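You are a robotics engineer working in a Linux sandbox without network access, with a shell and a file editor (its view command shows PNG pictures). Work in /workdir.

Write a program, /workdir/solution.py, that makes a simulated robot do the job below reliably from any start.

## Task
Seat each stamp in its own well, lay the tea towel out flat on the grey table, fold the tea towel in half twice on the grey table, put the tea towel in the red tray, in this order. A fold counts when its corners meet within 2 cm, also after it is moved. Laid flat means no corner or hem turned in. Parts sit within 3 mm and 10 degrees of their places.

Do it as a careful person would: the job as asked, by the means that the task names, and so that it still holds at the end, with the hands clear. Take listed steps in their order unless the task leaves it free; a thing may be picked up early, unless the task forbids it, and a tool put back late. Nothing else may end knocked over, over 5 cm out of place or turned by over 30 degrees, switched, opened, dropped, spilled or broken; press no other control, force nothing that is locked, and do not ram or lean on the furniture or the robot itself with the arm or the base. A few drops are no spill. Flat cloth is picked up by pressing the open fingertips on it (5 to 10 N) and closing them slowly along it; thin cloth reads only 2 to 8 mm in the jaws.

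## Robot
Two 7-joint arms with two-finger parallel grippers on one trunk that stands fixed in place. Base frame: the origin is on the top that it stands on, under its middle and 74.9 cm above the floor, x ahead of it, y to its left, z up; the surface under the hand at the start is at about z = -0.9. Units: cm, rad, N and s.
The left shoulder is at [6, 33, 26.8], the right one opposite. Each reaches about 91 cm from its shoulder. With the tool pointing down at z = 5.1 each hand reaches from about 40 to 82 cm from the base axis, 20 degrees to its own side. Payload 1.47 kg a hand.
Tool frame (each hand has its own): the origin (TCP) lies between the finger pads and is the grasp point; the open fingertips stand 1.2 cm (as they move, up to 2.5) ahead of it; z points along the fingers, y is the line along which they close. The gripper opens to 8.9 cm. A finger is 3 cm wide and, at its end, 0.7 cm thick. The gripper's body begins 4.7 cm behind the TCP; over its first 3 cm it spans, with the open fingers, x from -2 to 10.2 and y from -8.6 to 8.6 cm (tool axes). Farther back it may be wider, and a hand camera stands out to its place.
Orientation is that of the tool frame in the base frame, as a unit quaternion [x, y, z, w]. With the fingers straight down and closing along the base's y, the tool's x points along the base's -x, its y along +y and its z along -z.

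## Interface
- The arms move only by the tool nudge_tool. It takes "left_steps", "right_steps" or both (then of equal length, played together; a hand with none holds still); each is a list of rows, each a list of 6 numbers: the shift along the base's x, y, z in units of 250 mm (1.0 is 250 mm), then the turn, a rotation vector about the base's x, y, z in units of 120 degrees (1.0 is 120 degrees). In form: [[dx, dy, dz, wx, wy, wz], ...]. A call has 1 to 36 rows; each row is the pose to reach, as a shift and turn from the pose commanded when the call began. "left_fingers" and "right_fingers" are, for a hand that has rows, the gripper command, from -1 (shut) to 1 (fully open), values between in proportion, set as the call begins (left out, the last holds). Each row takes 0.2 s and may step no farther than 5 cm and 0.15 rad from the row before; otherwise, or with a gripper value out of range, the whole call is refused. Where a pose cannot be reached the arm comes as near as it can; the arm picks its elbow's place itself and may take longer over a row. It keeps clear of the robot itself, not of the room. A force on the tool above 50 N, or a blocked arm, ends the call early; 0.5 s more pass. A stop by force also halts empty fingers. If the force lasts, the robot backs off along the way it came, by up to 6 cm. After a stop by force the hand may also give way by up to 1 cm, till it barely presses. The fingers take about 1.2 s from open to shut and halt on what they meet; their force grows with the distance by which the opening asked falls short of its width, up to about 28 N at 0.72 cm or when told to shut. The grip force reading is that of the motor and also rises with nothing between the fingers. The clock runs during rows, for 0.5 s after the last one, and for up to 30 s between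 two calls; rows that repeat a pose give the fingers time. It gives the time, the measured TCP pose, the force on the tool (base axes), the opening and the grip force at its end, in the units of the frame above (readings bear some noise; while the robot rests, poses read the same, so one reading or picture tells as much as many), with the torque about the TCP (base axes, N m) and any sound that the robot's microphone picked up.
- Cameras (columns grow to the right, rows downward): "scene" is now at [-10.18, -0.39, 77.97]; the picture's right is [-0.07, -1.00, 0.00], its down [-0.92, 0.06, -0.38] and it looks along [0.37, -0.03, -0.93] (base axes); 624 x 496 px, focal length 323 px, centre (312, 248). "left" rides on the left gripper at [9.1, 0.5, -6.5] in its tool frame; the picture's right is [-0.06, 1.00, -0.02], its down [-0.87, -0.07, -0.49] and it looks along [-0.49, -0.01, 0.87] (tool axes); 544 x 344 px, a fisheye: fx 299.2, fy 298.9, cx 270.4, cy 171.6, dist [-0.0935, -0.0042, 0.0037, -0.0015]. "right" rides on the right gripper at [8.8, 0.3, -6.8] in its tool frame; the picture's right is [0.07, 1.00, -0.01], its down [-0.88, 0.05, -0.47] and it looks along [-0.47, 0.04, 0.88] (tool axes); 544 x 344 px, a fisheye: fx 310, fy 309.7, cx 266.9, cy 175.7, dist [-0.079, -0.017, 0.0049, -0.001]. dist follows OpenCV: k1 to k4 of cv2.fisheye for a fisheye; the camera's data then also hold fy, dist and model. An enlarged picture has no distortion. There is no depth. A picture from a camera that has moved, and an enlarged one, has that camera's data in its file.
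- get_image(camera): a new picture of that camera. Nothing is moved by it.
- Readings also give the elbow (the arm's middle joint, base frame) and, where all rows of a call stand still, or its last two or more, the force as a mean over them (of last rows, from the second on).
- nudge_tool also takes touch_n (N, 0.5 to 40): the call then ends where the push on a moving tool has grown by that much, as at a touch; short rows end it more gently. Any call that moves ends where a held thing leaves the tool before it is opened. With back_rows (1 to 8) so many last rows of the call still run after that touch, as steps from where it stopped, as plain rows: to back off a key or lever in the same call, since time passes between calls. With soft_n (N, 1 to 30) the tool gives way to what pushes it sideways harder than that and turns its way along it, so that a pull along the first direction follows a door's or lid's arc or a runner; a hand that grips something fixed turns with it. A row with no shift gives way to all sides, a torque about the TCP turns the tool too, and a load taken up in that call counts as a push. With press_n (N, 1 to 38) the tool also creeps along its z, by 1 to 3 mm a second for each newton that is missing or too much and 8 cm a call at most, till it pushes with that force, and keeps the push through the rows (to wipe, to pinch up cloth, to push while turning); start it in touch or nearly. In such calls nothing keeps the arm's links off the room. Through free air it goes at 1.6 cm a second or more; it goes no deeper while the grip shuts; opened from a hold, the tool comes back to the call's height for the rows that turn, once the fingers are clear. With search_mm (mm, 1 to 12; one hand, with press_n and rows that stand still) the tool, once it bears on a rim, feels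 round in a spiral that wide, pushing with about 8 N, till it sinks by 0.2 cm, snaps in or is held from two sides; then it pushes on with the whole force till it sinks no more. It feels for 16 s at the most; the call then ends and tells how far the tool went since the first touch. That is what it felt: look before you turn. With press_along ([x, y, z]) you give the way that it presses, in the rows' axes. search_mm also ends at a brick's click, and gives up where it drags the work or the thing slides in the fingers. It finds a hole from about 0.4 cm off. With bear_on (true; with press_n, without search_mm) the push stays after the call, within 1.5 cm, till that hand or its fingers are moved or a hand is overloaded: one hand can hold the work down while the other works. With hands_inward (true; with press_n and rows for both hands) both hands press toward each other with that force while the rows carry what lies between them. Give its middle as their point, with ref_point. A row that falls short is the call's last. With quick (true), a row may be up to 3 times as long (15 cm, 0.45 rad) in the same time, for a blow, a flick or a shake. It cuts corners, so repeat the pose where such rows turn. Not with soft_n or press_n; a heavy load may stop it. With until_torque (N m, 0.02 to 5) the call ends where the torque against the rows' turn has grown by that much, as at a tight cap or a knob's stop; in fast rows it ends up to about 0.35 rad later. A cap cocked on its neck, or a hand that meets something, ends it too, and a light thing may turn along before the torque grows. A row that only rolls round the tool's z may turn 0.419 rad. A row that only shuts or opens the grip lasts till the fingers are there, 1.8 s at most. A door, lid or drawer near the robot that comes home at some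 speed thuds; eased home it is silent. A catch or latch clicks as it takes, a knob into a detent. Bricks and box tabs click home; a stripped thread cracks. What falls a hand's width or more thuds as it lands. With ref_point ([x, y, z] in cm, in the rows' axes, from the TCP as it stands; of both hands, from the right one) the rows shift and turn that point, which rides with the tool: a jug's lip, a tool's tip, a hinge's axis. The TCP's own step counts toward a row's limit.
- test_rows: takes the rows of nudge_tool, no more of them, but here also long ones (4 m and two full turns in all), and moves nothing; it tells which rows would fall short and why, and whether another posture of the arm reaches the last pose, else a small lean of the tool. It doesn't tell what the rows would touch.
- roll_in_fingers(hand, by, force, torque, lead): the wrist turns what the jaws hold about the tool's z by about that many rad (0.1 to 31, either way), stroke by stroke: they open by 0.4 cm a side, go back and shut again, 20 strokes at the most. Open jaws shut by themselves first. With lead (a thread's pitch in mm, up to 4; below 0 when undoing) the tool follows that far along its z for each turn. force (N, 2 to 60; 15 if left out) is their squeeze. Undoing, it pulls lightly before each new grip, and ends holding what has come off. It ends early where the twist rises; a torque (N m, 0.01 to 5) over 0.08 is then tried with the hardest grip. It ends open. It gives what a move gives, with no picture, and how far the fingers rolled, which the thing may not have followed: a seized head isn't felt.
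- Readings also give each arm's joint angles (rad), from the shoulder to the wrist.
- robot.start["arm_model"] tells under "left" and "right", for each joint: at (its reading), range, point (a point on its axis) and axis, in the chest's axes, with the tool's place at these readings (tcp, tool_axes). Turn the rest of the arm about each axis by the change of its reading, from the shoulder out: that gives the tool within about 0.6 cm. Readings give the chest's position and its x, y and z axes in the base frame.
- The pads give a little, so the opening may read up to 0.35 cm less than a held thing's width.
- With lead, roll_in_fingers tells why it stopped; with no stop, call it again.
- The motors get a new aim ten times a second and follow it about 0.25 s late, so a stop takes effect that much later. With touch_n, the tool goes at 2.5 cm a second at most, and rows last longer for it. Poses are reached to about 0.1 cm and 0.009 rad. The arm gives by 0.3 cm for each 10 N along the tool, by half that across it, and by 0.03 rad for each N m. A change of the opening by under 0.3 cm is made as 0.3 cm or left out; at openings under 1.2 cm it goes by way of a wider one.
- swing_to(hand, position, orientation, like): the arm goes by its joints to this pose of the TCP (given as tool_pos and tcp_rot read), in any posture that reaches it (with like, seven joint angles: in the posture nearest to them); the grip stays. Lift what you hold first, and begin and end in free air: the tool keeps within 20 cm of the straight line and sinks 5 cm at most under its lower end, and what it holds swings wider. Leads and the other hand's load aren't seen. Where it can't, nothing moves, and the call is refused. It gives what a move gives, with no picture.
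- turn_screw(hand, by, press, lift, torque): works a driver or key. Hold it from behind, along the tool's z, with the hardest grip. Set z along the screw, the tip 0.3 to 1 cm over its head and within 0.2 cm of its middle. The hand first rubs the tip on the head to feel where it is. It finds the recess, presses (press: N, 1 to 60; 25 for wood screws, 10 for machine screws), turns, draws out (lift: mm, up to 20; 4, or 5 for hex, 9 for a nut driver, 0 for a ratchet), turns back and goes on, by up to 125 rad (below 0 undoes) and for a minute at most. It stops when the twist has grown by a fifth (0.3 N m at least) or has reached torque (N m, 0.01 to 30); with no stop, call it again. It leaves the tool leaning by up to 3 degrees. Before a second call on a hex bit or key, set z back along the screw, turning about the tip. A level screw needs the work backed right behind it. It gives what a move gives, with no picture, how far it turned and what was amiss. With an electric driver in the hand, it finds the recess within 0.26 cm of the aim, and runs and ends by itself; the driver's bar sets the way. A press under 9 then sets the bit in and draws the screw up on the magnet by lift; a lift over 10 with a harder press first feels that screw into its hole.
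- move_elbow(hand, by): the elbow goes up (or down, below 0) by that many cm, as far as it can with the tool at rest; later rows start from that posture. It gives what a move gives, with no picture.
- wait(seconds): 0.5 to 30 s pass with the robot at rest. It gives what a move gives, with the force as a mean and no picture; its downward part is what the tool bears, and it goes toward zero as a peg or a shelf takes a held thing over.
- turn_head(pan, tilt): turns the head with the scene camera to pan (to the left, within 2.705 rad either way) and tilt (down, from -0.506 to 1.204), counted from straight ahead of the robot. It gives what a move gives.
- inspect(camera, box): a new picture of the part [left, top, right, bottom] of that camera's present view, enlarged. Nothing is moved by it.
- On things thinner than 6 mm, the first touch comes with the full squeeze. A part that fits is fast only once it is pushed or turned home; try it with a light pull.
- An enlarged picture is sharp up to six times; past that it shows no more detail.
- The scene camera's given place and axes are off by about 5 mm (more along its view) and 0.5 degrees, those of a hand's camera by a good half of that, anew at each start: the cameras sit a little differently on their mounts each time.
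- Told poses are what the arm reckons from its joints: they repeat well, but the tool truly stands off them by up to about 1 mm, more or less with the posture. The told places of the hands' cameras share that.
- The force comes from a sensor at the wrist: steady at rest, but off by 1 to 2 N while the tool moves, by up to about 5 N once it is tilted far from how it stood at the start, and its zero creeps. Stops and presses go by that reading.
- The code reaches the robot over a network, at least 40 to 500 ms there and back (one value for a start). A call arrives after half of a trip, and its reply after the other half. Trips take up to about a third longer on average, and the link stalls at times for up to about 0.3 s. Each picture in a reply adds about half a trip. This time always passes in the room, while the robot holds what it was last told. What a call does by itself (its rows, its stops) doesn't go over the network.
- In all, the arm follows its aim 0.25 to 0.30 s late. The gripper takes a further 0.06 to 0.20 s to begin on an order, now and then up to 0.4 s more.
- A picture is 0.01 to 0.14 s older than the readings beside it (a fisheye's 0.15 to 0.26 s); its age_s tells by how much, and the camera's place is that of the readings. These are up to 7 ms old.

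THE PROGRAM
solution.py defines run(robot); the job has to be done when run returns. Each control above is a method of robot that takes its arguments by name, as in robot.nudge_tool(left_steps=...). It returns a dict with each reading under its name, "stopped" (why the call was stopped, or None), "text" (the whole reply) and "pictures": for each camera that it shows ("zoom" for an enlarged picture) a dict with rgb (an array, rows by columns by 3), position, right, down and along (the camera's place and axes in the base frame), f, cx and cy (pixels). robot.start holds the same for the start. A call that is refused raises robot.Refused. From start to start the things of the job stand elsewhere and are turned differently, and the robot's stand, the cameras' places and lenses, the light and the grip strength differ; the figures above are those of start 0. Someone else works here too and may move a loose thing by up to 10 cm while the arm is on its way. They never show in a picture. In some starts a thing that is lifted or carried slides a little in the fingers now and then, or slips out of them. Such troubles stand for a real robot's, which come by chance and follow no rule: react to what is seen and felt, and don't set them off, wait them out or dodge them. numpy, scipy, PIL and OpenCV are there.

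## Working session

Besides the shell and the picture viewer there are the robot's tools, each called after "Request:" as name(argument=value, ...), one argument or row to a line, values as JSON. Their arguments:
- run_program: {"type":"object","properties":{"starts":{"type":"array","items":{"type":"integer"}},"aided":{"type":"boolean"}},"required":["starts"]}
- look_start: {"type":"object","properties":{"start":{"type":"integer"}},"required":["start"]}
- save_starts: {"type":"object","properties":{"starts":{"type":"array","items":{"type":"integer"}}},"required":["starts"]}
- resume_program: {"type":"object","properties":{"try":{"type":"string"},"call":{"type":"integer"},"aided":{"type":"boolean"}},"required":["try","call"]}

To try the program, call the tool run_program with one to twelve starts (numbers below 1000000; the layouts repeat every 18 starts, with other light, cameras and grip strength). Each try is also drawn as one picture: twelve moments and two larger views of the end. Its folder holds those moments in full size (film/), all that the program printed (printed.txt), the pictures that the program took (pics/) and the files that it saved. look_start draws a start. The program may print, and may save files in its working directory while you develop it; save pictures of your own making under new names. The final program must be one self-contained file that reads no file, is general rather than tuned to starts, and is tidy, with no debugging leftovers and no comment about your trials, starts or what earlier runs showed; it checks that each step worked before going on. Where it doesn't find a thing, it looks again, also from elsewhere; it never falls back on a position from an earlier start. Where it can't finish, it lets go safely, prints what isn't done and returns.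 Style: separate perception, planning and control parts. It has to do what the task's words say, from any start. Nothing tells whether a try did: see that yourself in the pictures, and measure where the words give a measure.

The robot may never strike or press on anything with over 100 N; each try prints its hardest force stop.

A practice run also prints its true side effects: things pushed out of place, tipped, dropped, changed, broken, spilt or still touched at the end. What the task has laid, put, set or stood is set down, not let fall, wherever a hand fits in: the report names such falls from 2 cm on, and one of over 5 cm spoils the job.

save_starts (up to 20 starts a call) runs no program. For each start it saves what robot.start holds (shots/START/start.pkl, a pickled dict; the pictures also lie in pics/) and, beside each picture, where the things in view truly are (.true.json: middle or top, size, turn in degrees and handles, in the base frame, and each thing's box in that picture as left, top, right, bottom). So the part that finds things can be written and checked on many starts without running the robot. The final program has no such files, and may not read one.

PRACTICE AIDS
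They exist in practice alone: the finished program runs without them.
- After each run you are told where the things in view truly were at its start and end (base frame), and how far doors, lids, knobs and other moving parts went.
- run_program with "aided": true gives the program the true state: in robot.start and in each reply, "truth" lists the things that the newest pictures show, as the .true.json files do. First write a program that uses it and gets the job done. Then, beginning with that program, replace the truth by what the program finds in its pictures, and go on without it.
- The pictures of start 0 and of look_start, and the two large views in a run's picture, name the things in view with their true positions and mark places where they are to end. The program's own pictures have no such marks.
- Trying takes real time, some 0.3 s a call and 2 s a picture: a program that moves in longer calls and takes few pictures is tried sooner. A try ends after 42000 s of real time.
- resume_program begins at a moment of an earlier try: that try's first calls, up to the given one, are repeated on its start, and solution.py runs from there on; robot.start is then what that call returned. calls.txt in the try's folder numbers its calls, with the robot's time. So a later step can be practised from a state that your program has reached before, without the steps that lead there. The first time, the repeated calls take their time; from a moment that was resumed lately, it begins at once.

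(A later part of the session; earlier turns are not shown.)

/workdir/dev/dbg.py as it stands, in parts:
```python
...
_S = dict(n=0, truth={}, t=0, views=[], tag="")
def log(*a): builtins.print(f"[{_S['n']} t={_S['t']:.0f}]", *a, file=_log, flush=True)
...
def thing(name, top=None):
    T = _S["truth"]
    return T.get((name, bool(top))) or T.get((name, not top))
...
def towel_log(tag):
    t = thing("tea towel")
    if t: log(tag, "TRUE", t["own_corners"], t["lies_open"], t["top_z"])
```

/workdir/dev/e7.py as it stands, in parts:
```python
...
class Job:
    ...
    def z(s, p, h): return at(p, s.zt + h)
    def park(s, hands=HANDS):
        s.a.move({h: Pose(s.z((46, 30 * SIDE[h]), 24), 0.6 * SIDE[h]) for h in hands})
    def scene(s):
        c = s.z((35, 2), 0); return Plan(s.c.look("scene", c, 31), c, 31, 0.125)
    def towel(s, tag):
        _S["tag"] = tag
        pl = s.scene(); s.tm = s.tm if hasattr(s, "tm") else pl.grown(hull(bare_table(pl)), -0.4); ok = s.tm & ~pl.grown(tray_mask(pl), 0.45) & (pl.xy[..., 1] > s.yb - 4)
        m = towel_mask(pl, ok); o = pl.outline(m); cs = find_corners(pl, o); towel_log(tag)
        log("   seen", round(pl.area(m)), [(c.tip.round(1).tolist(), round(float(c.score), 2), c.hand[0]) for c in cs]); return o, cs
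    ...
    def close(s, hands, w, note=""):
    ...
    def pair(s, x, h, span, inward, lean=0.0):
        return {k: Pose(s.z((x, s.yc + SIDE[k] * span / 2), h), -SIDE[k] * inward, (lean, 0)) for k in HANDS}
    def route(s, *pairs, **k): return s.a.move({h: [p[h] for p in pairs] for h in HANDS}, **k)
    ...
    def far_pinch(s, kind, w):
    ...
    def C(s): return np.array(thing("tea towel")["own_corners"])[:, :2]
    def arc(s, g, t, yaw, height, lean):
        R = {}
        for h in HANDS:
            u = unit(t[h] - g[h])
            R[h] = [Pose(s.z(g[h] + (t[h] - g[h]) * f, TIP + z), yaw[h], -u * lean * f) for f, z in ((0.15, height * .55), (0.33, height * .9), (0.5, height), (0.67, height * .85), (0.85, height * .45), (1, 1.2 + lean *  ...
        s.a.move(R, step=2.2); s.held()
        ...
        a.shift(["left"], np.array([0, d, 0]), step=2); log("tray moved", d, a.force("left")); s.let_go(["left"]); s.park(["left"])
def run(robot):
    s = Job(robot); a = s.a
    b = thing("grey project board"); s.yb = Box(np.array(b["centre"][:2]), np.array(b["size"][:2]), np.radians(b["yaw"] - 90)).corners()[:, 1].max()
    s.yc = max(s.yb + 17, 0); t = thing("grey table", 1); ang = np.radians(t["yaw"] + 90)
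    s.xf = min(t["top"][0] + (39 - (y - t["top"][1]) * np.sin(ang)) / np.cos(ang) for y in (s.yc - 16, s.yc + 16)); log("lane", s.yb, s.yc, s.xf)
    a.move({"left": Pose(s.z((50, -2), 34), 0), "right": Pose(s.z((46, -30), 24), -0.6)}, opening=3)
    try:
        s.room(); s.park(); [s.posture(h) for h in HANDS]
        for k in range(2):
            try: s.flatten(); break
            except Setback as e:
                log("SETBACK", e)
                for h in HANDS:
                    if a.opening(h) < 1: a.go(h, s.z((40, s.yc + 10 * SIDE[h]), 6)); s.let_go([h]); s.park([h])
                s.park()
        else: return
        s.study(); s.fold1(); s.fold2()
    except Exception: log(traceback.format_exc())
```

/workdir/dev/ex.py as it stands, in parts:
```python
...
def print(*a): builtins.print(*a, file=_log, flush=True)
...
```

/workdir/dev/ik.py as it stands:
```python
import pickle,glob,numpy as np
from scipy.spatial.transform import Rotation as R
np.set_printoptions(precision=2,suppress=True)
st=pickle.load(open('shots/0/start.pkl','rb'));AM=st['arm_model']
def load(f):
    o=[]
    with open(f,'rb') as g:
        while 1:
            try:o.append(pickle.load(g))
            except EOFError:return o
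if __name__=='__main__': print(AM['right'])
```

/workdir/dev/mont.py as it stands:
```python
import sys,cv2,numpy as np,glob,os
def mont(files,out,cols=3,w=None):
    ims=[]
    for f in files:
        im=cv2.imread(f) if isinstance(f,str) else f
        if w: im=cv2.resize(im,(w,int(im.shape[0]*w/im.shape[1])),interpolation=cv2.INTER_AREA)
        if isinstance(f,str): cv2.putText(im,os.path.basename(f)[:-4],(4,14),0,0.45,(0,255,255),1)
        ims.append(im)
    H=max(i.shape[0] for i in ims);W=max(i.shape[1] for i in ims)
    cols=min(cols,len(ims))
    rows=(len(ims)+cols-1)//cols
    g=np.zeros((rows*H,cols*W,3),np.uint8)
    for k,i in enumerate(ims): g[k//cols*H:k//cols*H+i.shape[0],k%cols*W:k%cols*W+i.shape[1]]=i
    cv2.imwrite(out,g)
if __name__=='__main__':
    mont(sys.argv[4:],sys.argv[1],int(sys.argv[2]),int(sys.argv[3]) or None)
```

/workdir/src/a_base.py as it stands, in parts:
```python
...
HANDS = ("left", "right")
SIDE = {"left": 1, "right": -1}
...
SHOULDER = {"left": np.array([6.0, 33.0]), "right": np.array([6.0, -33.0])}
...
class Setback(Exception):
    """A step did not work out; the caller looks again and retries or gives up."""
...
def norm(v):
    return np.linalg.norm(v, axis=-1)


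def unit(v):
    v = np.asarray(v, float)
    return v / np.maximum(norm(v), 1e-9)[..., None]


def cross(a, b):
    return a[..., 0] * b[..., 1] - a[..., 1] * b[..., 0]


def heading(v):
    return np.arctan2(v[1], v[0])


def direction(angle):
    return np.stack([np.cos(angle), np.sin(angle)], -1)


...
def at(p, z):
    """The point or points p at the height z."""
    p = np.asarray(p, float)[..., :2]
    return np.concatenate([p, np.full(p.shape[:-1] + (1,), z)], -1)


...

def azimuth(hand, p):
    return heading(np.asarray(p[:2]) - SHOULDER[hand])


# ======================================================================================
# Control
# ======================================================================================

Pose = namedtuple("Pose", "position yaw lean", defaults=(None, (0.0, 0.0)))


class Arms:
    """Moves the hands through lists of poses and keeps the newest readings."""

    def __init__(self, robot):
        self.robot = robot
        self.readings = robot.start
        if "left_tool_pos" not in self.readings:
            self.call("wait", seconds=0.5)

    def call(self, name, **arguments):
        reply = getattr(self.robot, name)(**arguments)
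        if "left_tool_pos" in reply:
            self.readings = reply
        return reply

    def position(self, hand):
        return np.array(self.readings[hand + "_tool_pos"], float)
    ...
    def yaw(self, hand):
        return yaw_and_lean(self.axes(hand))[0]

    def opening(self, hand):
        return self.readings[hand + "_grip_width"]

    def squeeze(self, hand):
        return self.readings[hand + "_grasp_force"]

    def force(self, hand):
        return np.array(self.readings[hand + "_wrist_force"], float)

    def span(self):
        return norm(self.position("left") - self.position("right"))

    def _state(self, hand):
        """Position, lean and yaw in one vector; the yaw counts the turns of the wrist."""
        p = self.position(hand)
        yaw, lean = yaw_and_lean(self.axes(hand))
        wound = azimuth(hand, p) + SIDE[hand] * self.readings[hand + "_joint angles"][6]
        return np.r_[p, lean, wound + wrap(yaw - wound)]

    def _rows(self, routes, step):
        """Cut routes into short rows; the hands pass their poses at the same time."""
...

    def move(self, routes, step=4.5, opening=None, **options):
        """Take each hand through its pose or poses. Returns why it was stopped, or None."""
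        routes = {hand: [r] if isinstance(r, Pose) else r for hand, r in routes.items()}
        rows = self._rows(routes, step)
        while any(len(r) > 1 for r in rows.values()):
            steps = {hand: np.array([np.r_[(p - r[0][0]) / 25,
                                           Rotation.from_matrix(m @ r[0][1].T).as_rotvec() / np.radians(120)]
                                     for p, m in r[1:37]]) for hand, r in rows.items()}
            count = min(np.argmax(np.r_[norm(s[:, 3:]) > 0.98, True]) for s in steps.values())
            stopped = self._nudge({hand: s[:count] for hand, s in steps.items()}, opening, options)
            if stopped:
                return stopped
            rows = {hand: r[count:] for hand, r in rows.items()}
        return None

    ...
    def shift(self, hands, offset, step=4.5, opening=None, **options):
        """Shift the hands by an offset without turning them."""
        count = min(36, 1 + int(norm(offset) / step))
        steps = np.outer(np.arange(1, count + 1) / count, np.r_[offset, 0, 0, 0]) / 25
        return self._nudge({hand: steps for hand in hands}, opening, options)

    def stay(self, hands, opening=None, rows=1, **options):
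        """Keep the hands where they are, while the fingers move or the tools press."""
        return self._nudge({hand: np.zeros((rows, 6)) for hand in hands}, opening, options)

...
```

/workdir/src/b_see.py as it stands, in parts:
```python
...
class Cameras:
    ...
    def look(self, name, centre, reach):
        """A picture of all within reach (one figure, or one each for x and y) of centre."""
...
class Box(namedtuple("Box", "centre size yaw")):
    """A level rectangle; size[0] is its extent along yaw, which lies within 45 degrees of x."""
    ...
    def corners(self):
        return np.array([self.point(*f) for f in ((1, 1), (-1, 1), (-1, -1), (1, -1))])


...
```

View /workdir/out/m.png

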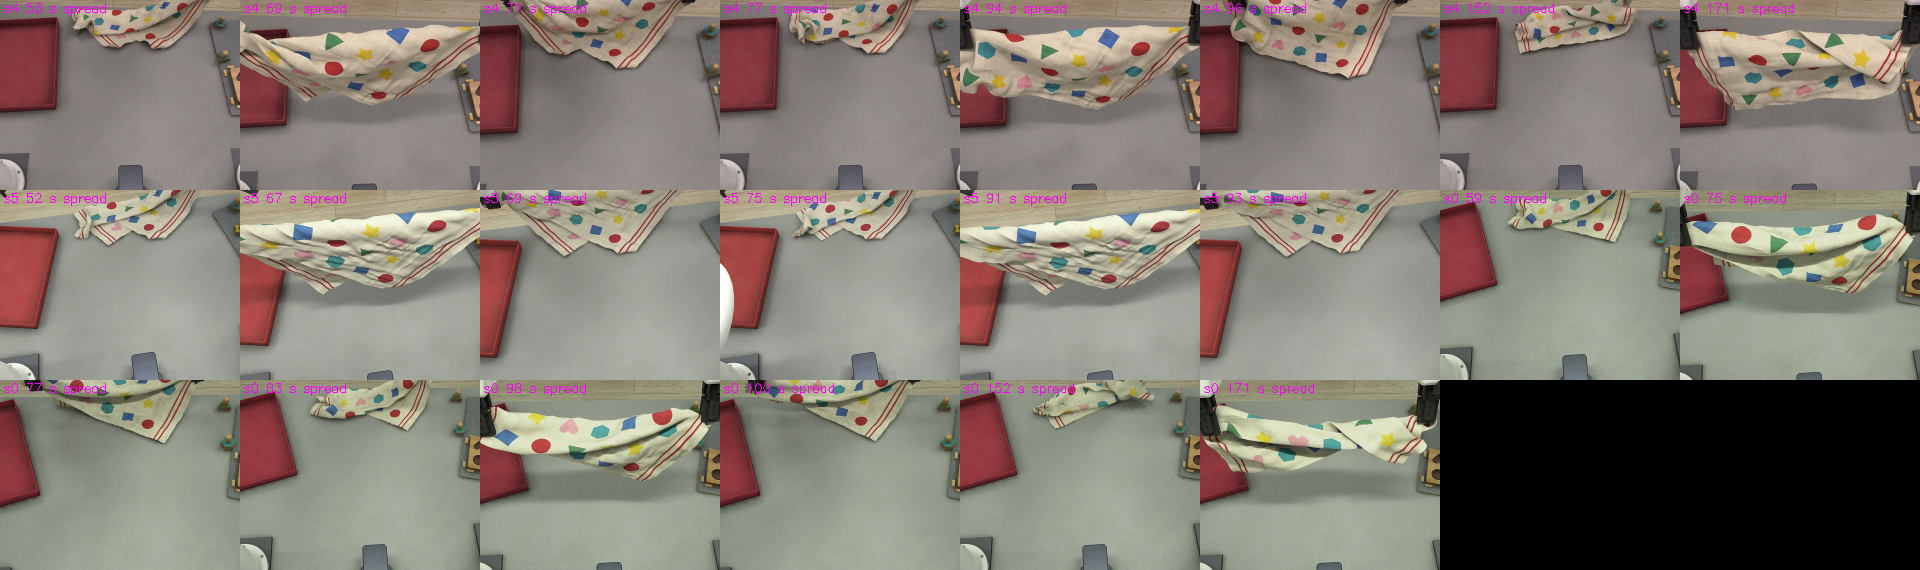

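```bash
cd /workdir && cat >> dev/ik.py <<'E'
def fk(h,q):
    m=AM[h];Rm=np.eye(3);t=np.array([0,0,26.79]);P=[];A=[]
    for p,a,d in zip(np.array(m['point']),np.array(m['axis']),q-np.array(m['at'])):
        P.append(Rm@p+t);A.append(Rm@a);r=R.from_rotvec(a*d).as_matrix();t=t+Rm@(p-r@p);Rm=Rm@r
    return Rm@m['tcp']+t,Rm@np.array(m['tool_axes']).T,np.array(P),np.array(A)
def follow(h,q,rows,W):
    q=np.array(q);p0,R0,_,_=fk(h,q);E=[];last=np.zeros(6)
    for row in np.array(rows):
        for u in (.5,1):
            r=last+(row-last)*u
            for it in range(2):
                p,Rm,P,A=fk(h,q);J=np.vstack([np.cross(A,p-P).T/100,A.T])
                e=np.r_[(p0+r[:3]*25-p)/100,(R.from_rotvec(r[3:]*np.radians(120))*R.from_matrix(R0@Rm.T)).as_rotvec()]
                q=q+W*(J.T@np.linalg.solve(J*W@J.T+1e-5*np.eye(6),e))
        last=row;E.append(P[3])
    return q,np.array(E)
if __name__=='__main__':
  for h in('left','right'):
    D=[]
    for f in glob.glob('runs/011_start[29]/moves.pkl'):
        for m in load(f):
            rows=m['args'].get(h+'_steps')
            if not rows or m['after']['stopped'] or len(rows)<4 or 'press_n' in m['args']: continue
            q0=np.array(m['before'][h+'_joint angles']);q1=np.array(m['after'][h+'_joint angles'])
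            q,E=follow(h,q0,rows,np.ones(7));D.append((np.linalg.norm(E[-1]-m['after'][h+'_elbow']),m['n'],q0[:3],q1[:3],q[:3],E[-1],m['after'][h+'_elbow']))
    D.sort(key=lambda d:-d[0]);print(h,len(D),np.percentile([d[0] for d in D],[50,75,90]))
    for d in D[:5]: print(*d)
E
sed -i "s/^if __name__=='__main__': print(AM\['right'\])//" dev/ik.py; python3 dev/ik.py
```

```text
left 77 [0.19 0.3  0.56]
24.176879790097598 144 [ 0.66  0.64 -0.51] [ 2.8   0.79 -1.39] [ 0.68 -0.23 -0.11] [ 5.17 34.4  56.52] [-12.4, 20.91, 46.82]
22.091283527286624 165 [ 2.6   0.16 -2.25] [ 2.88  0.07 -2.51] [ 3.31 -0.73 -2.43] [27.61 25.74 45.94] [8.69, 30.5, 56.3]
12.64398031844915 155 [ 2.39  0.2  -2.14] [ 2.33  0.08 -2.  ] [ 2.56 -0.35 -2.25] [19.24 36.79 53.18] [9.29, 29.6, 56.2]
11.362292380818822 174 [ 2.64 -0.48 -2.11] [ 3.06 -1.42 -1.61] [ 3.42 -1.06 -2.37] [31.29 21.87 37.86] [35.29, 30.0, 31.0]
2.136289325562259 154 [ 1.34 -0.01 -0.22] [ 1.37 -0.28 -0.2 ] [ 1.39 -0.35 -0.2 ] [ 6.07 38.39 56.07] [6.39, 36.31, 56.41]
right 69 [0.15 0.31 1.27]
18.322430556300354 154 [ 2.58  0.5  -1.58] [ 3.06  0.66 -2.02] [ 4.18  0.36 -3.31] [  4.03 -38.25  56.02] [-9.68, -27.0, 51.41]
12.939631120949544 144 [ 0.63  0.83 -0.27] [-0.61 -0.43  1.47] [ 0.87 -0.04 -0.11] [  9.13 -30.25  56.26] [-0.51, -22.0, 53.7]
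11.910938014613539 150 [ 0.52  0.84 -0.12] [ 2.58  0.51 -1.58] [-0.69 -0.16  1.29] [  6.46 -27.06  55.95] [-3.19, -20.99, 52.5]
8.211962183985817 155 [ 0.95  0.06 -0.09] [ 1.06  0.31 -0.01] [1.04 0.59 0.09] [ 16.08 -14.98  48.23] [12.89, -20.77, 53.1]
5.505028867463335 165 [ 1.04  0.21 -0.01] [ 1.04  0.23 -0.  ] [ 0.87  0.06 -0.09] [ 10.79 -28.06  55.75] [11.89, -22.89, 54.21]
```

```bash
cd /workdir
python3 - <<'E'
s=open('src/a_base.py').read()
s=s.replace('''class Arms:
    """Moves the hands through lists of poses and keeps the newest readings."""

    def __init__(self, robot):
        self.robot = robot
        self.readings = robot.start
        if "left_tool_pos" not in self.readings:
            self.call("wait", seconds=0.5)
''','''class Linkage:
    """One arm's joints, to foresee where its elbow goes."""

    def __init__(self, model, chest):
        self.model = {key: np.array(model[key], float) for key in ("at", "point", "axis", "tcp", "tool_axes")}
        self.chest = np.array(chest, float)

    def _pose(self, joints):
        """The tool's position and axes, the Jacobian (m and rad) and the elbow."""
        model, turn, origin, points, axes = self.model, np.eye(3), self.chest, [], []
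        turns = Rotation.from_rotvec(model["axis"] * (joints - model["at"])[:, None]).as_matrix()
        for point, axis, own in zip(model["point"], model["axis"], turns):
            points.append(origin + turn @ point)
            axes.append(turn @ axis)
            origin, turn = origin + turn @ (point - own @ point), turn @ own
        tcp = origin + turn @ model["tcp"]
        jacobian = np.c_[np.cross(axes, tcp - np.array(points)) / 100, axes].T
        return tcp, turn @ model["tool_axes"].T, jacobian, points[3]

    def follow(self, joints, rows):
        """The joints at the end and the elbow at each row, as the joints make the least moves."""
        elbows = []
        for position, axes in rows:
            for share in (0.5, 1.0, 1.0):
                tcp, now, jacobian, elbow = self._pose(joints)
                error = np.r_[(position - tcp) / 100, Rotation.from_matrix(axes @ now.T).as_rotvec()]
                joints = joints + share * jacobian.T @ np.linalg.solve(jacobian @ jacobian.T + 1e-4 * np.eye(6), error)
            elbows.append(elbow)
        return joints, np.array(elbows)

    def swivelled(self, joints, row, twist):
        """The posture for the same pose of the tool in which the third joint reads twist."""
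        for _ in range(30):
            idle = np.linalg.svd(self._pose(joints)[2])[2][-1]
            if abs(joints[2] - twist) < 0.05 or abs(idle[2]) < 0.1:
                break
            joints = self.follow(joints + idle * np.clip((twist - joints[2]) / idle[2], -0.15, 0.15), [row])[0]
        return joints


class Arms:
    """Moves the hands through lists of poses and keeps the newest readings."""

    def __init__(self, robot):
        self.robot = robot
        self.readings = robot.start
        self.linkages = {hand: Linkage(robot.start["arm_model"][hand], robot.start["chest position"])
                         for hand in HANDS}
        self.wall = None      # the line behind the robot that the elbows keep clear of
''')
s=s.replace('''    def opening(self, hand):''','''    def joints(self, hand):
        return np.array(self.readings[hand + "_joint angles"], float)

    def opening(self, hand):''').replace('self.readings[hand + "_joint angles"][6]','self.joints(hand)[6]')
s=s.replace('''    def move(self, routes''','''    def _mind_elbow(self, hand, rows):
        """Change the arm's posture first if these rows would bring its elbow to the wall."""
        linkage = self.linkages[hand]

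        def room(joints):
            return self.wall.distance(linkage.follow(joints, rows)[1][1:]).min()

        present = room(self.joints(hand))
        if present > ELBOW_RADIUS + 3:
            return
        postures = [linkage.swivelled(self.joints(hand), rows[0], twist) for twist in (-0.5, 0.0, 0.5)]
        rooms = [room(posture) for posture in postures]
        if max(rooms + [present]) < ELBOW_RADIUS + 0.5:
            raise Setback(f"the {hand} elbow has no room")
        if max(rooms) > present + 0.5:
            self.call("swing_to", hand=hand, position=self.position(hand).tolist(),
                      orientation=list(self.readings[hand + "_tcp_rot"]), like=postures[np.argmax(rooms)].tolist())

    def move(self, routes''')
s=s.replace('''        rows = self._rows(routes, step)
''','''        rows = self._rows(routes, step)
        for hand in rows if self.wall else ():
            self._mind_elbow(hand, rows[hand])
''')
s=s.replace('''UP = np''','''ELBOW_RADIUS = 5.5
UP = np''')
s=s.replace('''def azimuth(hand, p):
    return heading(np.asarray(p[:2]) - SHOULDER[hand])
''','''def azimuth(hand, p):
    return heading(np.asarray(p[:2]) - SHOULDER[hand])


class Line(namedtuple("Line", "point normal")):
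    """A line on the table, with the side that counts as positive."""

    def distance(self, points):
        return (np.asarray(points)[..., :2] - self.point) @ self.normal

    def x_at(self, y):
        return self.point[0] - (y - self.point[1]) * self.normal[1] / self.normal[0]
''')
open('src/a_base.py','w').write(s)
import pickle
AM=pickle.load(open('shots/0/start.pkl','rb'))['arm_model']
open('dev/dbg.py','a').write('''_init0 = Arms.__init__
def _init(self, robot):
    if "arm_model" not in robot.start:
        r = dict(robot.wait(seconds=0.5)); r["arm_model"] = %r
        robot.start.update(r)
    _init0(self, robot)
Arms.__init__ = _init
'''%AM)
s=open('dev/e7.py').read()
s=s[:s.index('def run(robot)')]
s+='''    def close(s, hands, w, note="", press=10, lift=2.5):
        a = s.a; t0 = _S["t"]
        a.stay(hands, rows=3, press_n=press); z0 = [round(a.position(h)[2] - s.zt, 2) for h in hands]
        a.stay(hands, 1.25, press_n=press)
        a.stay(hands, 0.5); a.shift(hands, 0.3 * UP, opening=0); a.stay(hands, 0, 2)
        r = [(a.opening(h), a.squeeze(h)) for h in hands]
        a.shift(hands, lift * UP, step=1.5)
        for i, h in enumerate(hands): log("PINCH", _S["tag"], note or "bis", "w", w, h[0], "z0", z0[i], "closed", *r[i], "lifted", a.opening(h), a.squeeze(h), "dt", round(_S["t"] - t0, 1))
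        return all(a.opening(h) > 0.04 for h in hands)
    def smooth_off(s, hands, w=7, press=5):
        a = s.a; a.stay(hands, rows=3, press_n=press); a.stay(hands, 3.5, press_n=press); a.stay(hands, w, rows=3, press_n=press); log("smooth", [(a.position(h)[2] - s.zt, a.force(h)[2]) for h in hands]); a.shift(hands, 10 * UP, step=3)
    def pics(s, tag, hands=HANDS, r=8):
        _S["tag"] = tag
        for h in hands: s.c.look(h, s.z(s.a.position(h), 0), r)
        towel_log(tag)
def begin(robot):
    s = Job(robot); s.a.call("get_image", camera="scene")
    b = thing("grey project board"); s.yb = Box(np.array(b["centre"][:2]), np.array(b["size"][:2]), np.radians(b["yaw"] - 90)).corners()[:, 1].max() if b else -16
    s.yc = max(s.yb + 17, 0); t = thing("grey table", 1); ang = np.radians(t["yaw"] + 90)
    s.xf = min(t["top"][0] + (39 - (y - t["top"][1]) * np.sin(ang)) / np.cos(ang) for y in (s.yc - 16, s.yc + 16)); log("lane", s.yb, s.yc, s.xf)
    s.a.wall = Line(np.array(t["top"][:2]) - 39 * direction(ang), direction(ang))
    s.tm = s.a.wall.distance(s.scene().xy) < 77.3
    return s
'''
open('dev/e8lib.py','w').write(s)
open('dev/e8.py','w').write('''
def run(robot):
    s = begin(robot); a = s.a; span = a.span(); xe = s.xf - 42.5
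    def P(x, z):
        p = s.pair(x, z, span, np.pi / 4)
        for h in HANDS: p[h].position[0] += 1.2 * SIDE[h]
        return p
    s.route(P(xe + 14, 10), P(xe + 3, 4.2), P(xe, 3.1), step=2.2); s.pics("down")
    s.smooth_off(HANDS); s.pics("smoothed"); s.route(s.pair(36, 20, 30, 0)); s.park(); s.towel("laid")
    s.far_pinch("hemA", 4.5); a.shift(HANDS, np.array([10, 0, 0.]), step=2); s.towel("dragged"); C = s.C(); t = {}; g = {}
    for h in HANDS:
        k = s.idx[h] ^ 1; g[h] = a.position(h)[:2]; t[h] = C[k] + s.ins[0] * unit(C[3 - k] - C[k]) + 4.5 * unit(C[k ^ 1] - C[k])
    s.arc(g, t, s.yaw, 12, 0); s.pics("fold1 down"); a.stay(HANDS, 4.5); s.pics("fold1 open"); u = unit(t["left"] - g["left"])
    a.shift(HANDS, np.r_[4 * u, 0.5], step=1.5); a.shift(HANDS, 6 * UP); s.pics("fold1 swept"); s.park(); s.towel("fold1")
''')
E
cat > dev/b.sh <<'E'
cd /workdir; cat src/a_base.py src/b_see.py dev/dbg.py "$@" > solution.py && python3 -c "
import ast;ast.parse(open('solution.py').read())"; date
E
sh dev/b.sh dev/e8lib.py dev/e8.py
```

```text
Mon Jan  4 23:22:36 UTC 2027
```

Request:
resume_program(
  try="011_start2",
  call=72,
  aided=true,
)

```text
start 2: the program ran to its end; ended at 160 s after 38 calls; force stops 0; side effects: none; picture: runs/012_start2/film.png
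truly, at the start (base frame, cm): yellow star stamp middle [49.7, -34.0, 2.2], turned 21.0 degrees; green triangle stamp middle [58.6, -19.7, 1.9], turned 123.0 degrees; red round stamp middle [49.4, -40.4, 2.2], turned -21.0 degrees; blue square stamp middle [57.6, -31.6, 2.2], turned -57.0 degrees; teal hexagon stamp middle [51.3, -19.8, 1.9], turned -162.0 degrees; pink heart stamp middle [59.4, -39.6, 2.2], turned 71.0 degrees; tea towel middle [39.2, 2.0, 1.4], its own corners [[27.4, -6.5, -0.3], [43.1, -2.3, -0.3], [45.6, 11.1, -0.3], [32.5, 9.3, -0.1]], 27% lying open; grey table top [21.4, 0.0, -0.4], turned -84.0 degrees; red tray top [35.9, 33.0, 0.0], turned -75.0 degrees; wooden stamp holder middle [37.9, -35.3, 0.9], turned 105.0 degrees; grey project board middle [44.7, -33.5, 0.1], turned 105.0 degrees; red tray middle [35.9, 33.0, 1.0], turned 105.0 degrees
truly, at the end (base frame, cm): yellow star stamp middle [49.7, -34.0, 2.2], turned 21.0 degrees; green triangle stamp middle [58.6, -19.7, 1.9], turned 123.0 degrees; red round stamp middle [49.4, -40.4, 2.2], turned -21.0 degrees; blue square stamp middle [57.6, -31.6, 2.2], turned -57.0 degrees; teal hexagon stamp middle [51.3, -19.8, 1.9], turned -162.0 degrees; pink heart stamp middle [59.4, -39.6, 2.2], turned 71.0 degrees; tea towel middle [34.2, 2.4, 0.1], its own corners [[22.0, -12.2, 0.8], [30.4, -12.0, 1.5], [31.4, 18.0, 0.9], [25.0, 16.7, 1.3]], 46% lying open; grey table top [21.4, 0.0, -0.4], turned -84.0 degrees; red tray top [36.1, 36.2, 0.0], turned -75.0 degrees; grey project board middle [44.7, -33.5, 0.1], turned 105.0 degrees; wooden stamp holder middle [37.9, -35.3, 0.9], turned 105.0 degrees; red tray middle [36.1, 36.2, 1.0], turned 105.0 degrees
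```

```bash
cd /workdir; grep -v seen runs/012_start2/log.txt | cut -c1-150; tail -n 3 runs/012_start2/calls.txt; python3 dev/vw.py 12 2 "." 5 350
```

```text
[4 t=0] lane -16 1 58.82805090346064
[8 t=122] down TRUE [[13.3, -13.0, 2.1], [55.0, -10.1, -0.3], [54.2, 19.3, 0.8], [16.6, 13.6, 2.2]] 0.85 2.2
[11 t=128] smooth [(np.float64(2.04), np.float64(5.7)), (np.float64(2.0100000000000002), np.float64(7.1))]
[14 t=129] smoothed TRUE [[13.1, -13.0, 0.6], [54.9, -10.1, -0.3], [54.1, 19.4, 0.8], [14.4, 14.8, 1.7]] 0.89 1.7
[17 t=134] laid TRUE [[13.1, -13.0, 0.6], [54.9, -10.1, -0.3], [54.1, 19.4, 0.8], [14.4, 14.8, 1.7]] 0.89 1.7
[24 t=145] PINCH laid hemA w 4.5 l z0 2.49 closed 0.59 10.7 lifted 0.25 28.1 dt 7.4
[24 t=145] PINCH laid hemA w 4.5 r z0 2.54 closed 0.25 27.4 lifted 0.25 28.4 dt 7.4
[26 t=146] dragged TRUE [[24.1, -12.5, 0.7], [62.2, -10.4, 0.5], [61.2, 20.2, 0.6], [25.3, 16.6, 1.4]] 0.82 3.8
[29 t=152] fold1 down TRUE [[22.0, -12.1, 1.0], [29.8, -12.2, 0.0], [31.2, 17.8, 1.1], [25.1, 16.8, 1.3]] 0.45 2.6
[32 t=154] fold1 open TRUE [[22.0, -12.3, 0.7], [31.5, -12.1, 0.8], [31.4, 18.0, 0.9], [24.9, 16.6, 1.4]] 0.46 2.4
[36 t=157] fold1 swept TRUE [[22.0, -12.2, 0.8], [30.4, -12.0, 1.5], [31.4, 18.0, 0.9], [25.0, 16.7, 1.3]] 0.46 1.8
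[38 t=160] fold1 TRUE [[22.0, -12.2, 0.8], [30.4, -12.0, 1.5], [31.4, 18.0, 0.9], [25.0, 16.7, 1.3]] 0.46 1.8
108 157.4 s inspect
109 159.7 s nudge_tool
110 159.8 s inspect
14
```

View /workdir/out/m.png

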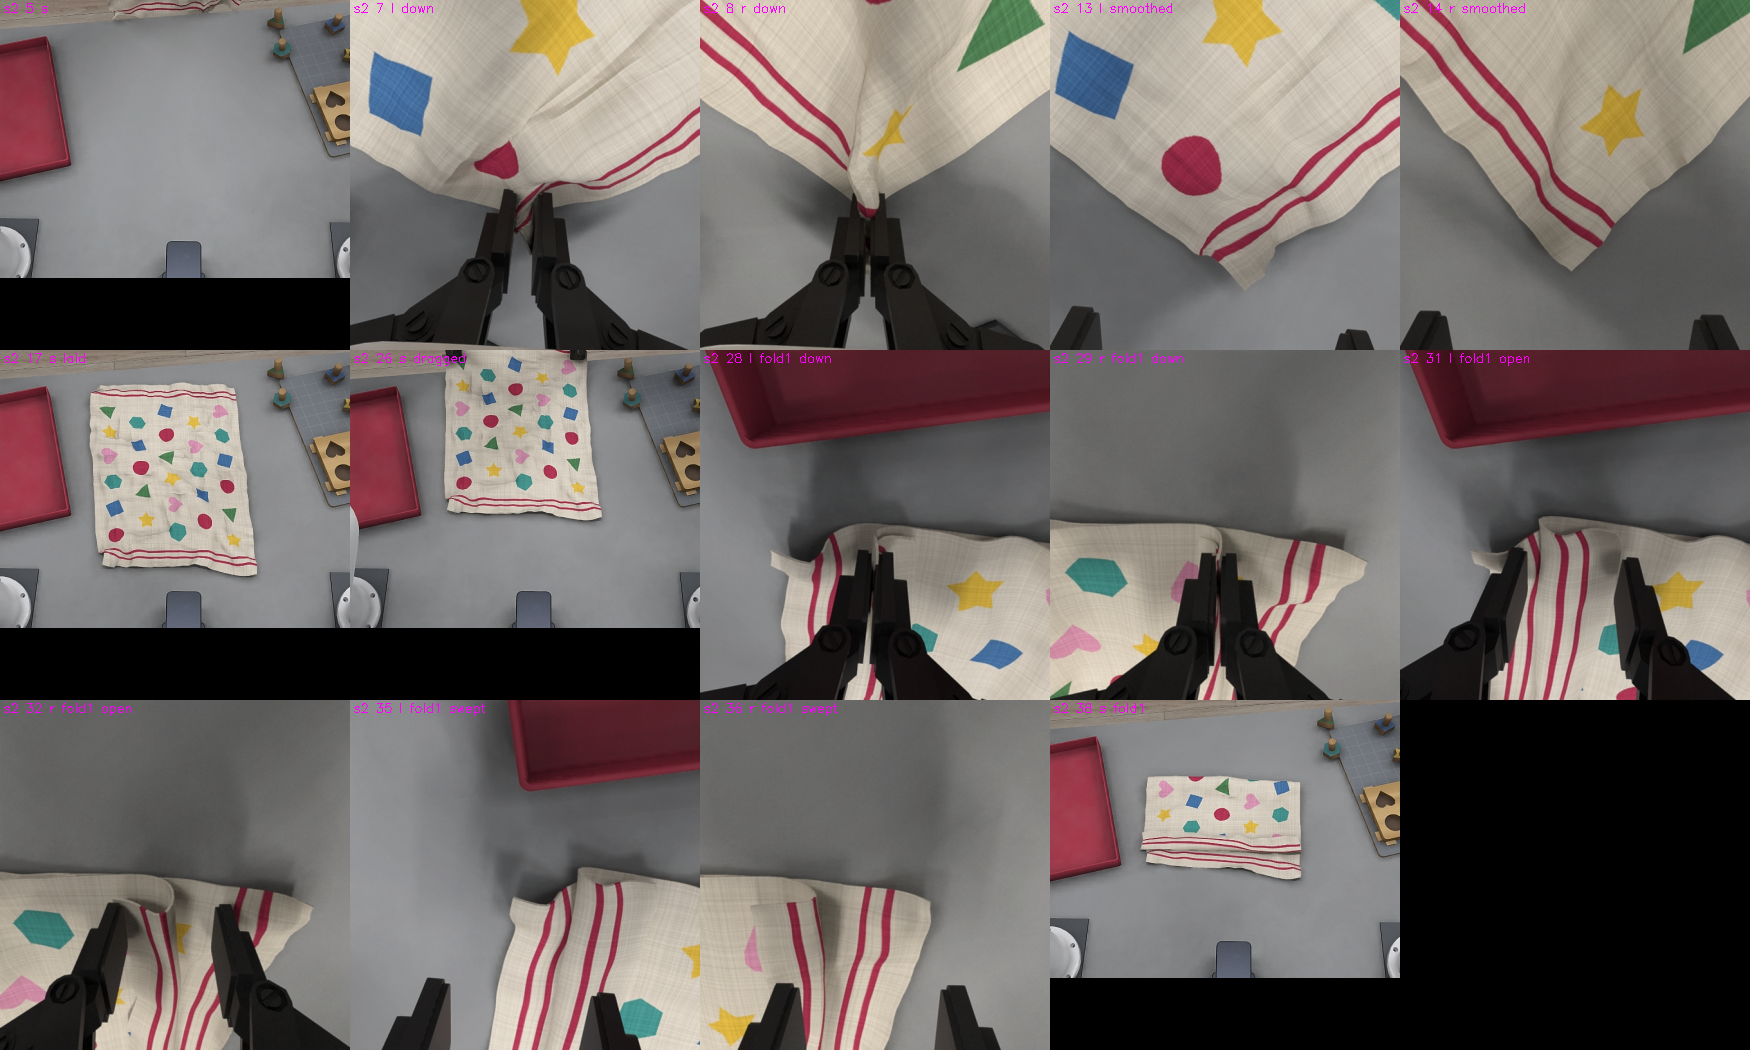

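```bash
cd /workdir
cat >> dev/e8lib.py <<'E'
def pull(s, p, yaw, by=1.5, press=4, w=1.5, lean=None):
    a = s.a; u = unit(p["left"] - p["right"])
    a.move({h: [Pose(s.z(p[h], 6.5), yaw[h]), Pose(s.z(p[h], 3.0), yaw[h])] for h in HANDS}, opening=w, step=3.5)
    a.stay(HANDS, rows=2, press_n=press)
    a.move({h: Pose(a.position(h) + at(SIDE[h] * by * u, 0), yaw[h]) for h in HANDS}, step=0.4, press_n=press); F = [a.force(h) for h in HANDS]
    a.shift(HANDS, 4 * UP); a.call("get_image", camera="left"); towel_log(f"pull {F}")
def bil(C, u, v): return (C[0] * (1 - v) + C[3] * v) * (1 - u) + (C[1] * (1 - v) + C[2] * v) * u
E
cat > dev/e9.py <<'E'
def run(robot):
    s = begin(robot); a = s.a; Y = dict(left=np.pi / 2, right=np.pi / 2)
    for u in (0.96, 0.66, 0.35, 0.035):
        C = s.C(); pull(s, dict(left=bil(C, u, 0.95), right=bil(C, u, 0.05)), dict(left=-0.3, right=0.3))
    s.route(s.pair(36, 20, 30, 0)); s.park(); s.towel("pulled")
    C = s.C(); g = dict(left=bil(C, .5, 0.93), right=bil(C, .5, 0.07)); yaw = heading(g["left"] - g["right"]); _S["tag"] = "fold1"
    a.move({h: [Pose(s.z(g[h], 10), yaw), Pose(s.z(g[h], 3.0), yaw)] for h in HANDS}, opening=4.5, step=3.5); s.close(HANDS, 4.5)
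    d = a.span(); m = (g["left"] + g["right"]) / 2
    def P(m, z, yaw, d, flip=0, lean=0): return {h: Pose(s.z(np.array(m) + SIDE[h] * d / 2 * direction(yaw), z), yaw + (flip if h == "right" else 0), -SIDE[h] * lean * direction(yaw)) for h in HANDS}
    s.route(P(m, 26, yaw, d), step=3); s.pics("hang1", ["left"], 20)
    s.route(P((40, s.yc - 18), 26, 0, d), step=3); a.stay(HANDS, rows=3); s.c.look("scene", s.z((40, -15), 10), 22); towel_log("hang1b")
    s.route(P((39, s.yc - 16), 22.5, 0, d), P((38, s.yc - 7), 18, 0, d), P((37, s.yc + 8), 4.5, 0, d), P((37, s.yc + 9.5), 3.3, 0, d), step=2); s.pics("down1")
    a.stay(HANDS, 3); a.shift(HANDS, np.array([0, 3, 1.5]), step=1); a.shift(HANDS, 9 * UP); s.pics("free1"); s.park(); s.towel("fold1")
E
sh dev/b.sh dev/e8lib.py dev/e9.py
```

```text
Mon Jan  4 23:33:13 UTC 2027
```

Request:
resume_program(
  try="012_start2",
  call=89,
  aided=true,
)

```text
start 2: the program ran to its end; ended at 204 s after 53 calls; force stops 0; side effects: none; picture: runs/013_start2/film.png
truly, at the start (base frame, cm): yellow star stamp middle [49.7, -34.0, 2.2], turned 21.0 degrees; green triangle stamp middle [58.6, -19.7, 1.9], turned 123.0 degrees; red round stamp middle [49.4, -40.4, 2.2], turned -21.0 degrees; blue square stamp middle [57.6, -31.6, 2.2], turned -57.0 degrees; teal hexagon stamp middle [51.3, -19.8, 1.9], turned -162.0 degrees; pink heart stamp middle [59.4, -39.6, 2.2], turned 71.0 degrees; tea towel middle [39.2, 2.0, 1.4], its own corners [[27.4, -6.5, -0.3], [43.1, -2.3, -0.3], [45.6, 11.1, -0.3], [32.5, 9.3, -0.1]], 27% lying open; grey table top [21.4, 0.0, -0.4], turned -84.0 degrees; red tray top [35.9, 33.0, 0.0], turned -75.0 degrees; wooden stamp holder middle [37.9, -35.3, 0.9],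 turned 105.0 degrees; grey project board middle [44.7, -33.5, 0.1], turned 105.0 degrees; red tray middle [35.9, 33.0, 1.0], turned 105.0 degrees
truly, at the end (base frame, cm): yellow star stamp middle [49.7, -34.0, 2.2], turned 21.0 degrees; green triangle stamp middle [58.6, -19.7, 1.9], turned 123.0 degrees; red round stamp middle [49.4, -40.4, 2.2], turned -21.0 degrees; blue square stamp middle [57.6, -31.6, 2.2], turned -57.0 degrees; teal hexagon stamp middle [51.3, -19.8, 1.9], turned -162.0 degrees; pink heart stamp middle [59.4, -39.6, 2.2], turned 71.0 degrees; tea towel middle [37.4, 1.1, 0.0], its own corners [[20.7, -9.0, -0.2], [23.4, -9.5, 0.1], [53.9, -8.8, 0.4], [51.7, -8.6, -0.3]], 50% lying open; grey table top [21.4, 0.0, -0.4], turned -84.0 degrees; red tray top [36.1, 36.2, 0.0], turned -75.0 degrees; grey project board middle [44.7, -33.5, 0.1], turned 105.0 degrees; wooden stamp holder middle [37.9, -35.3, 0.9], turned 105.0 degrees; red tray middle [36.1, 36.2, 1.0], turned 105.0 degrees
```

Request:
resume_program(
  try="011_start9",
  call=69,
  aided=true,
)

```text
start 9: the program ran to its end; ended at 234 s after 51 calls; force stops 0; side effects: none; picture: runs/014_start9/film.png
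truly, at the start (base frame, cm): yellow star stamp middle [48.2, -24.7, 2.1], turned 135.0 degrees; green triangle stamp middle [41.2, -26.3, 2.1], turned -85.0 degrees; red round stamp middle [41.3, -38.6, 2.1], turned -21.0 degrees; blue square stamp middle [48.0, -33.7, 2.1], turned 98.0 degrees; teal hexagon stamp middle [44.2, -20.2, 1.9], turned 154.0 degrees; pink heart stamp middle [51.8, -38.6, 2.1], turned 177.0 degrees; tea towel middle [40.8, 6.3, 1.6], its own corners [[27.7, 0.5, -0.3], [43.6, 2.3, -0.3], [49.1, 14.1, -0.3], [34.0, 6.7, 1.8]], 21% lying open; grey table top [19.3, 3.1, -0.4], turned -90.0 degrees; red tray top [42.4, 31.9, 0.0], turned -87.0 degrees; grey project board middle [38.2, -31.7, 0.2], turned 92.0 degrees; wooden stamp holder middle [31.3, -31.9, 1.0], turned 92.0 degrees; red tray middle [42.4, 31.9, 1.1], turned 93.0 degrees
truly, at the end (base frame, cm): yellow star stamp middle [48.2, -24.7, 2.1], turned 135.0 degrees; green triangle stamp middle [41.2, -26.3, 2.1], turned -85.0 degrees; red round stamp middle [41.3, -38.6, 2.1], turned -21.0 degrees; blue square stamp middle [48.0, -33.7, 2.1], turned 98.0 degrees; teal hexagon stamp middle [44.2, -20.2, 1.9], turned 154.0 degrees; pink heart stamp middle [51.8, -38.6, 2.1], turned 177.0 degrees; tea towel middle [36.9, 1.0, -0.1], its own corners [[20.6, -9.0, -0.2], [22.5, -9.5, -0.3], [53.6, -9.6, 0.0], [51.9, -9.1, -0.3]], 50% lying open; grey table top [19.3, 3.1, -0.4], turned -90.0 degrees; red tray top [41.9, 33.6, 0.0], turned -85.0 degrees; red tray middle [41.9, 33.6, 1.1], turned 95.0 degrees; grey project board middle [38.2, -31.7, 0.2], turned 92.0 degrees; wooden stamp holder middle [31.3, -31.9, 1.0], turned 92.0 degrees
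```

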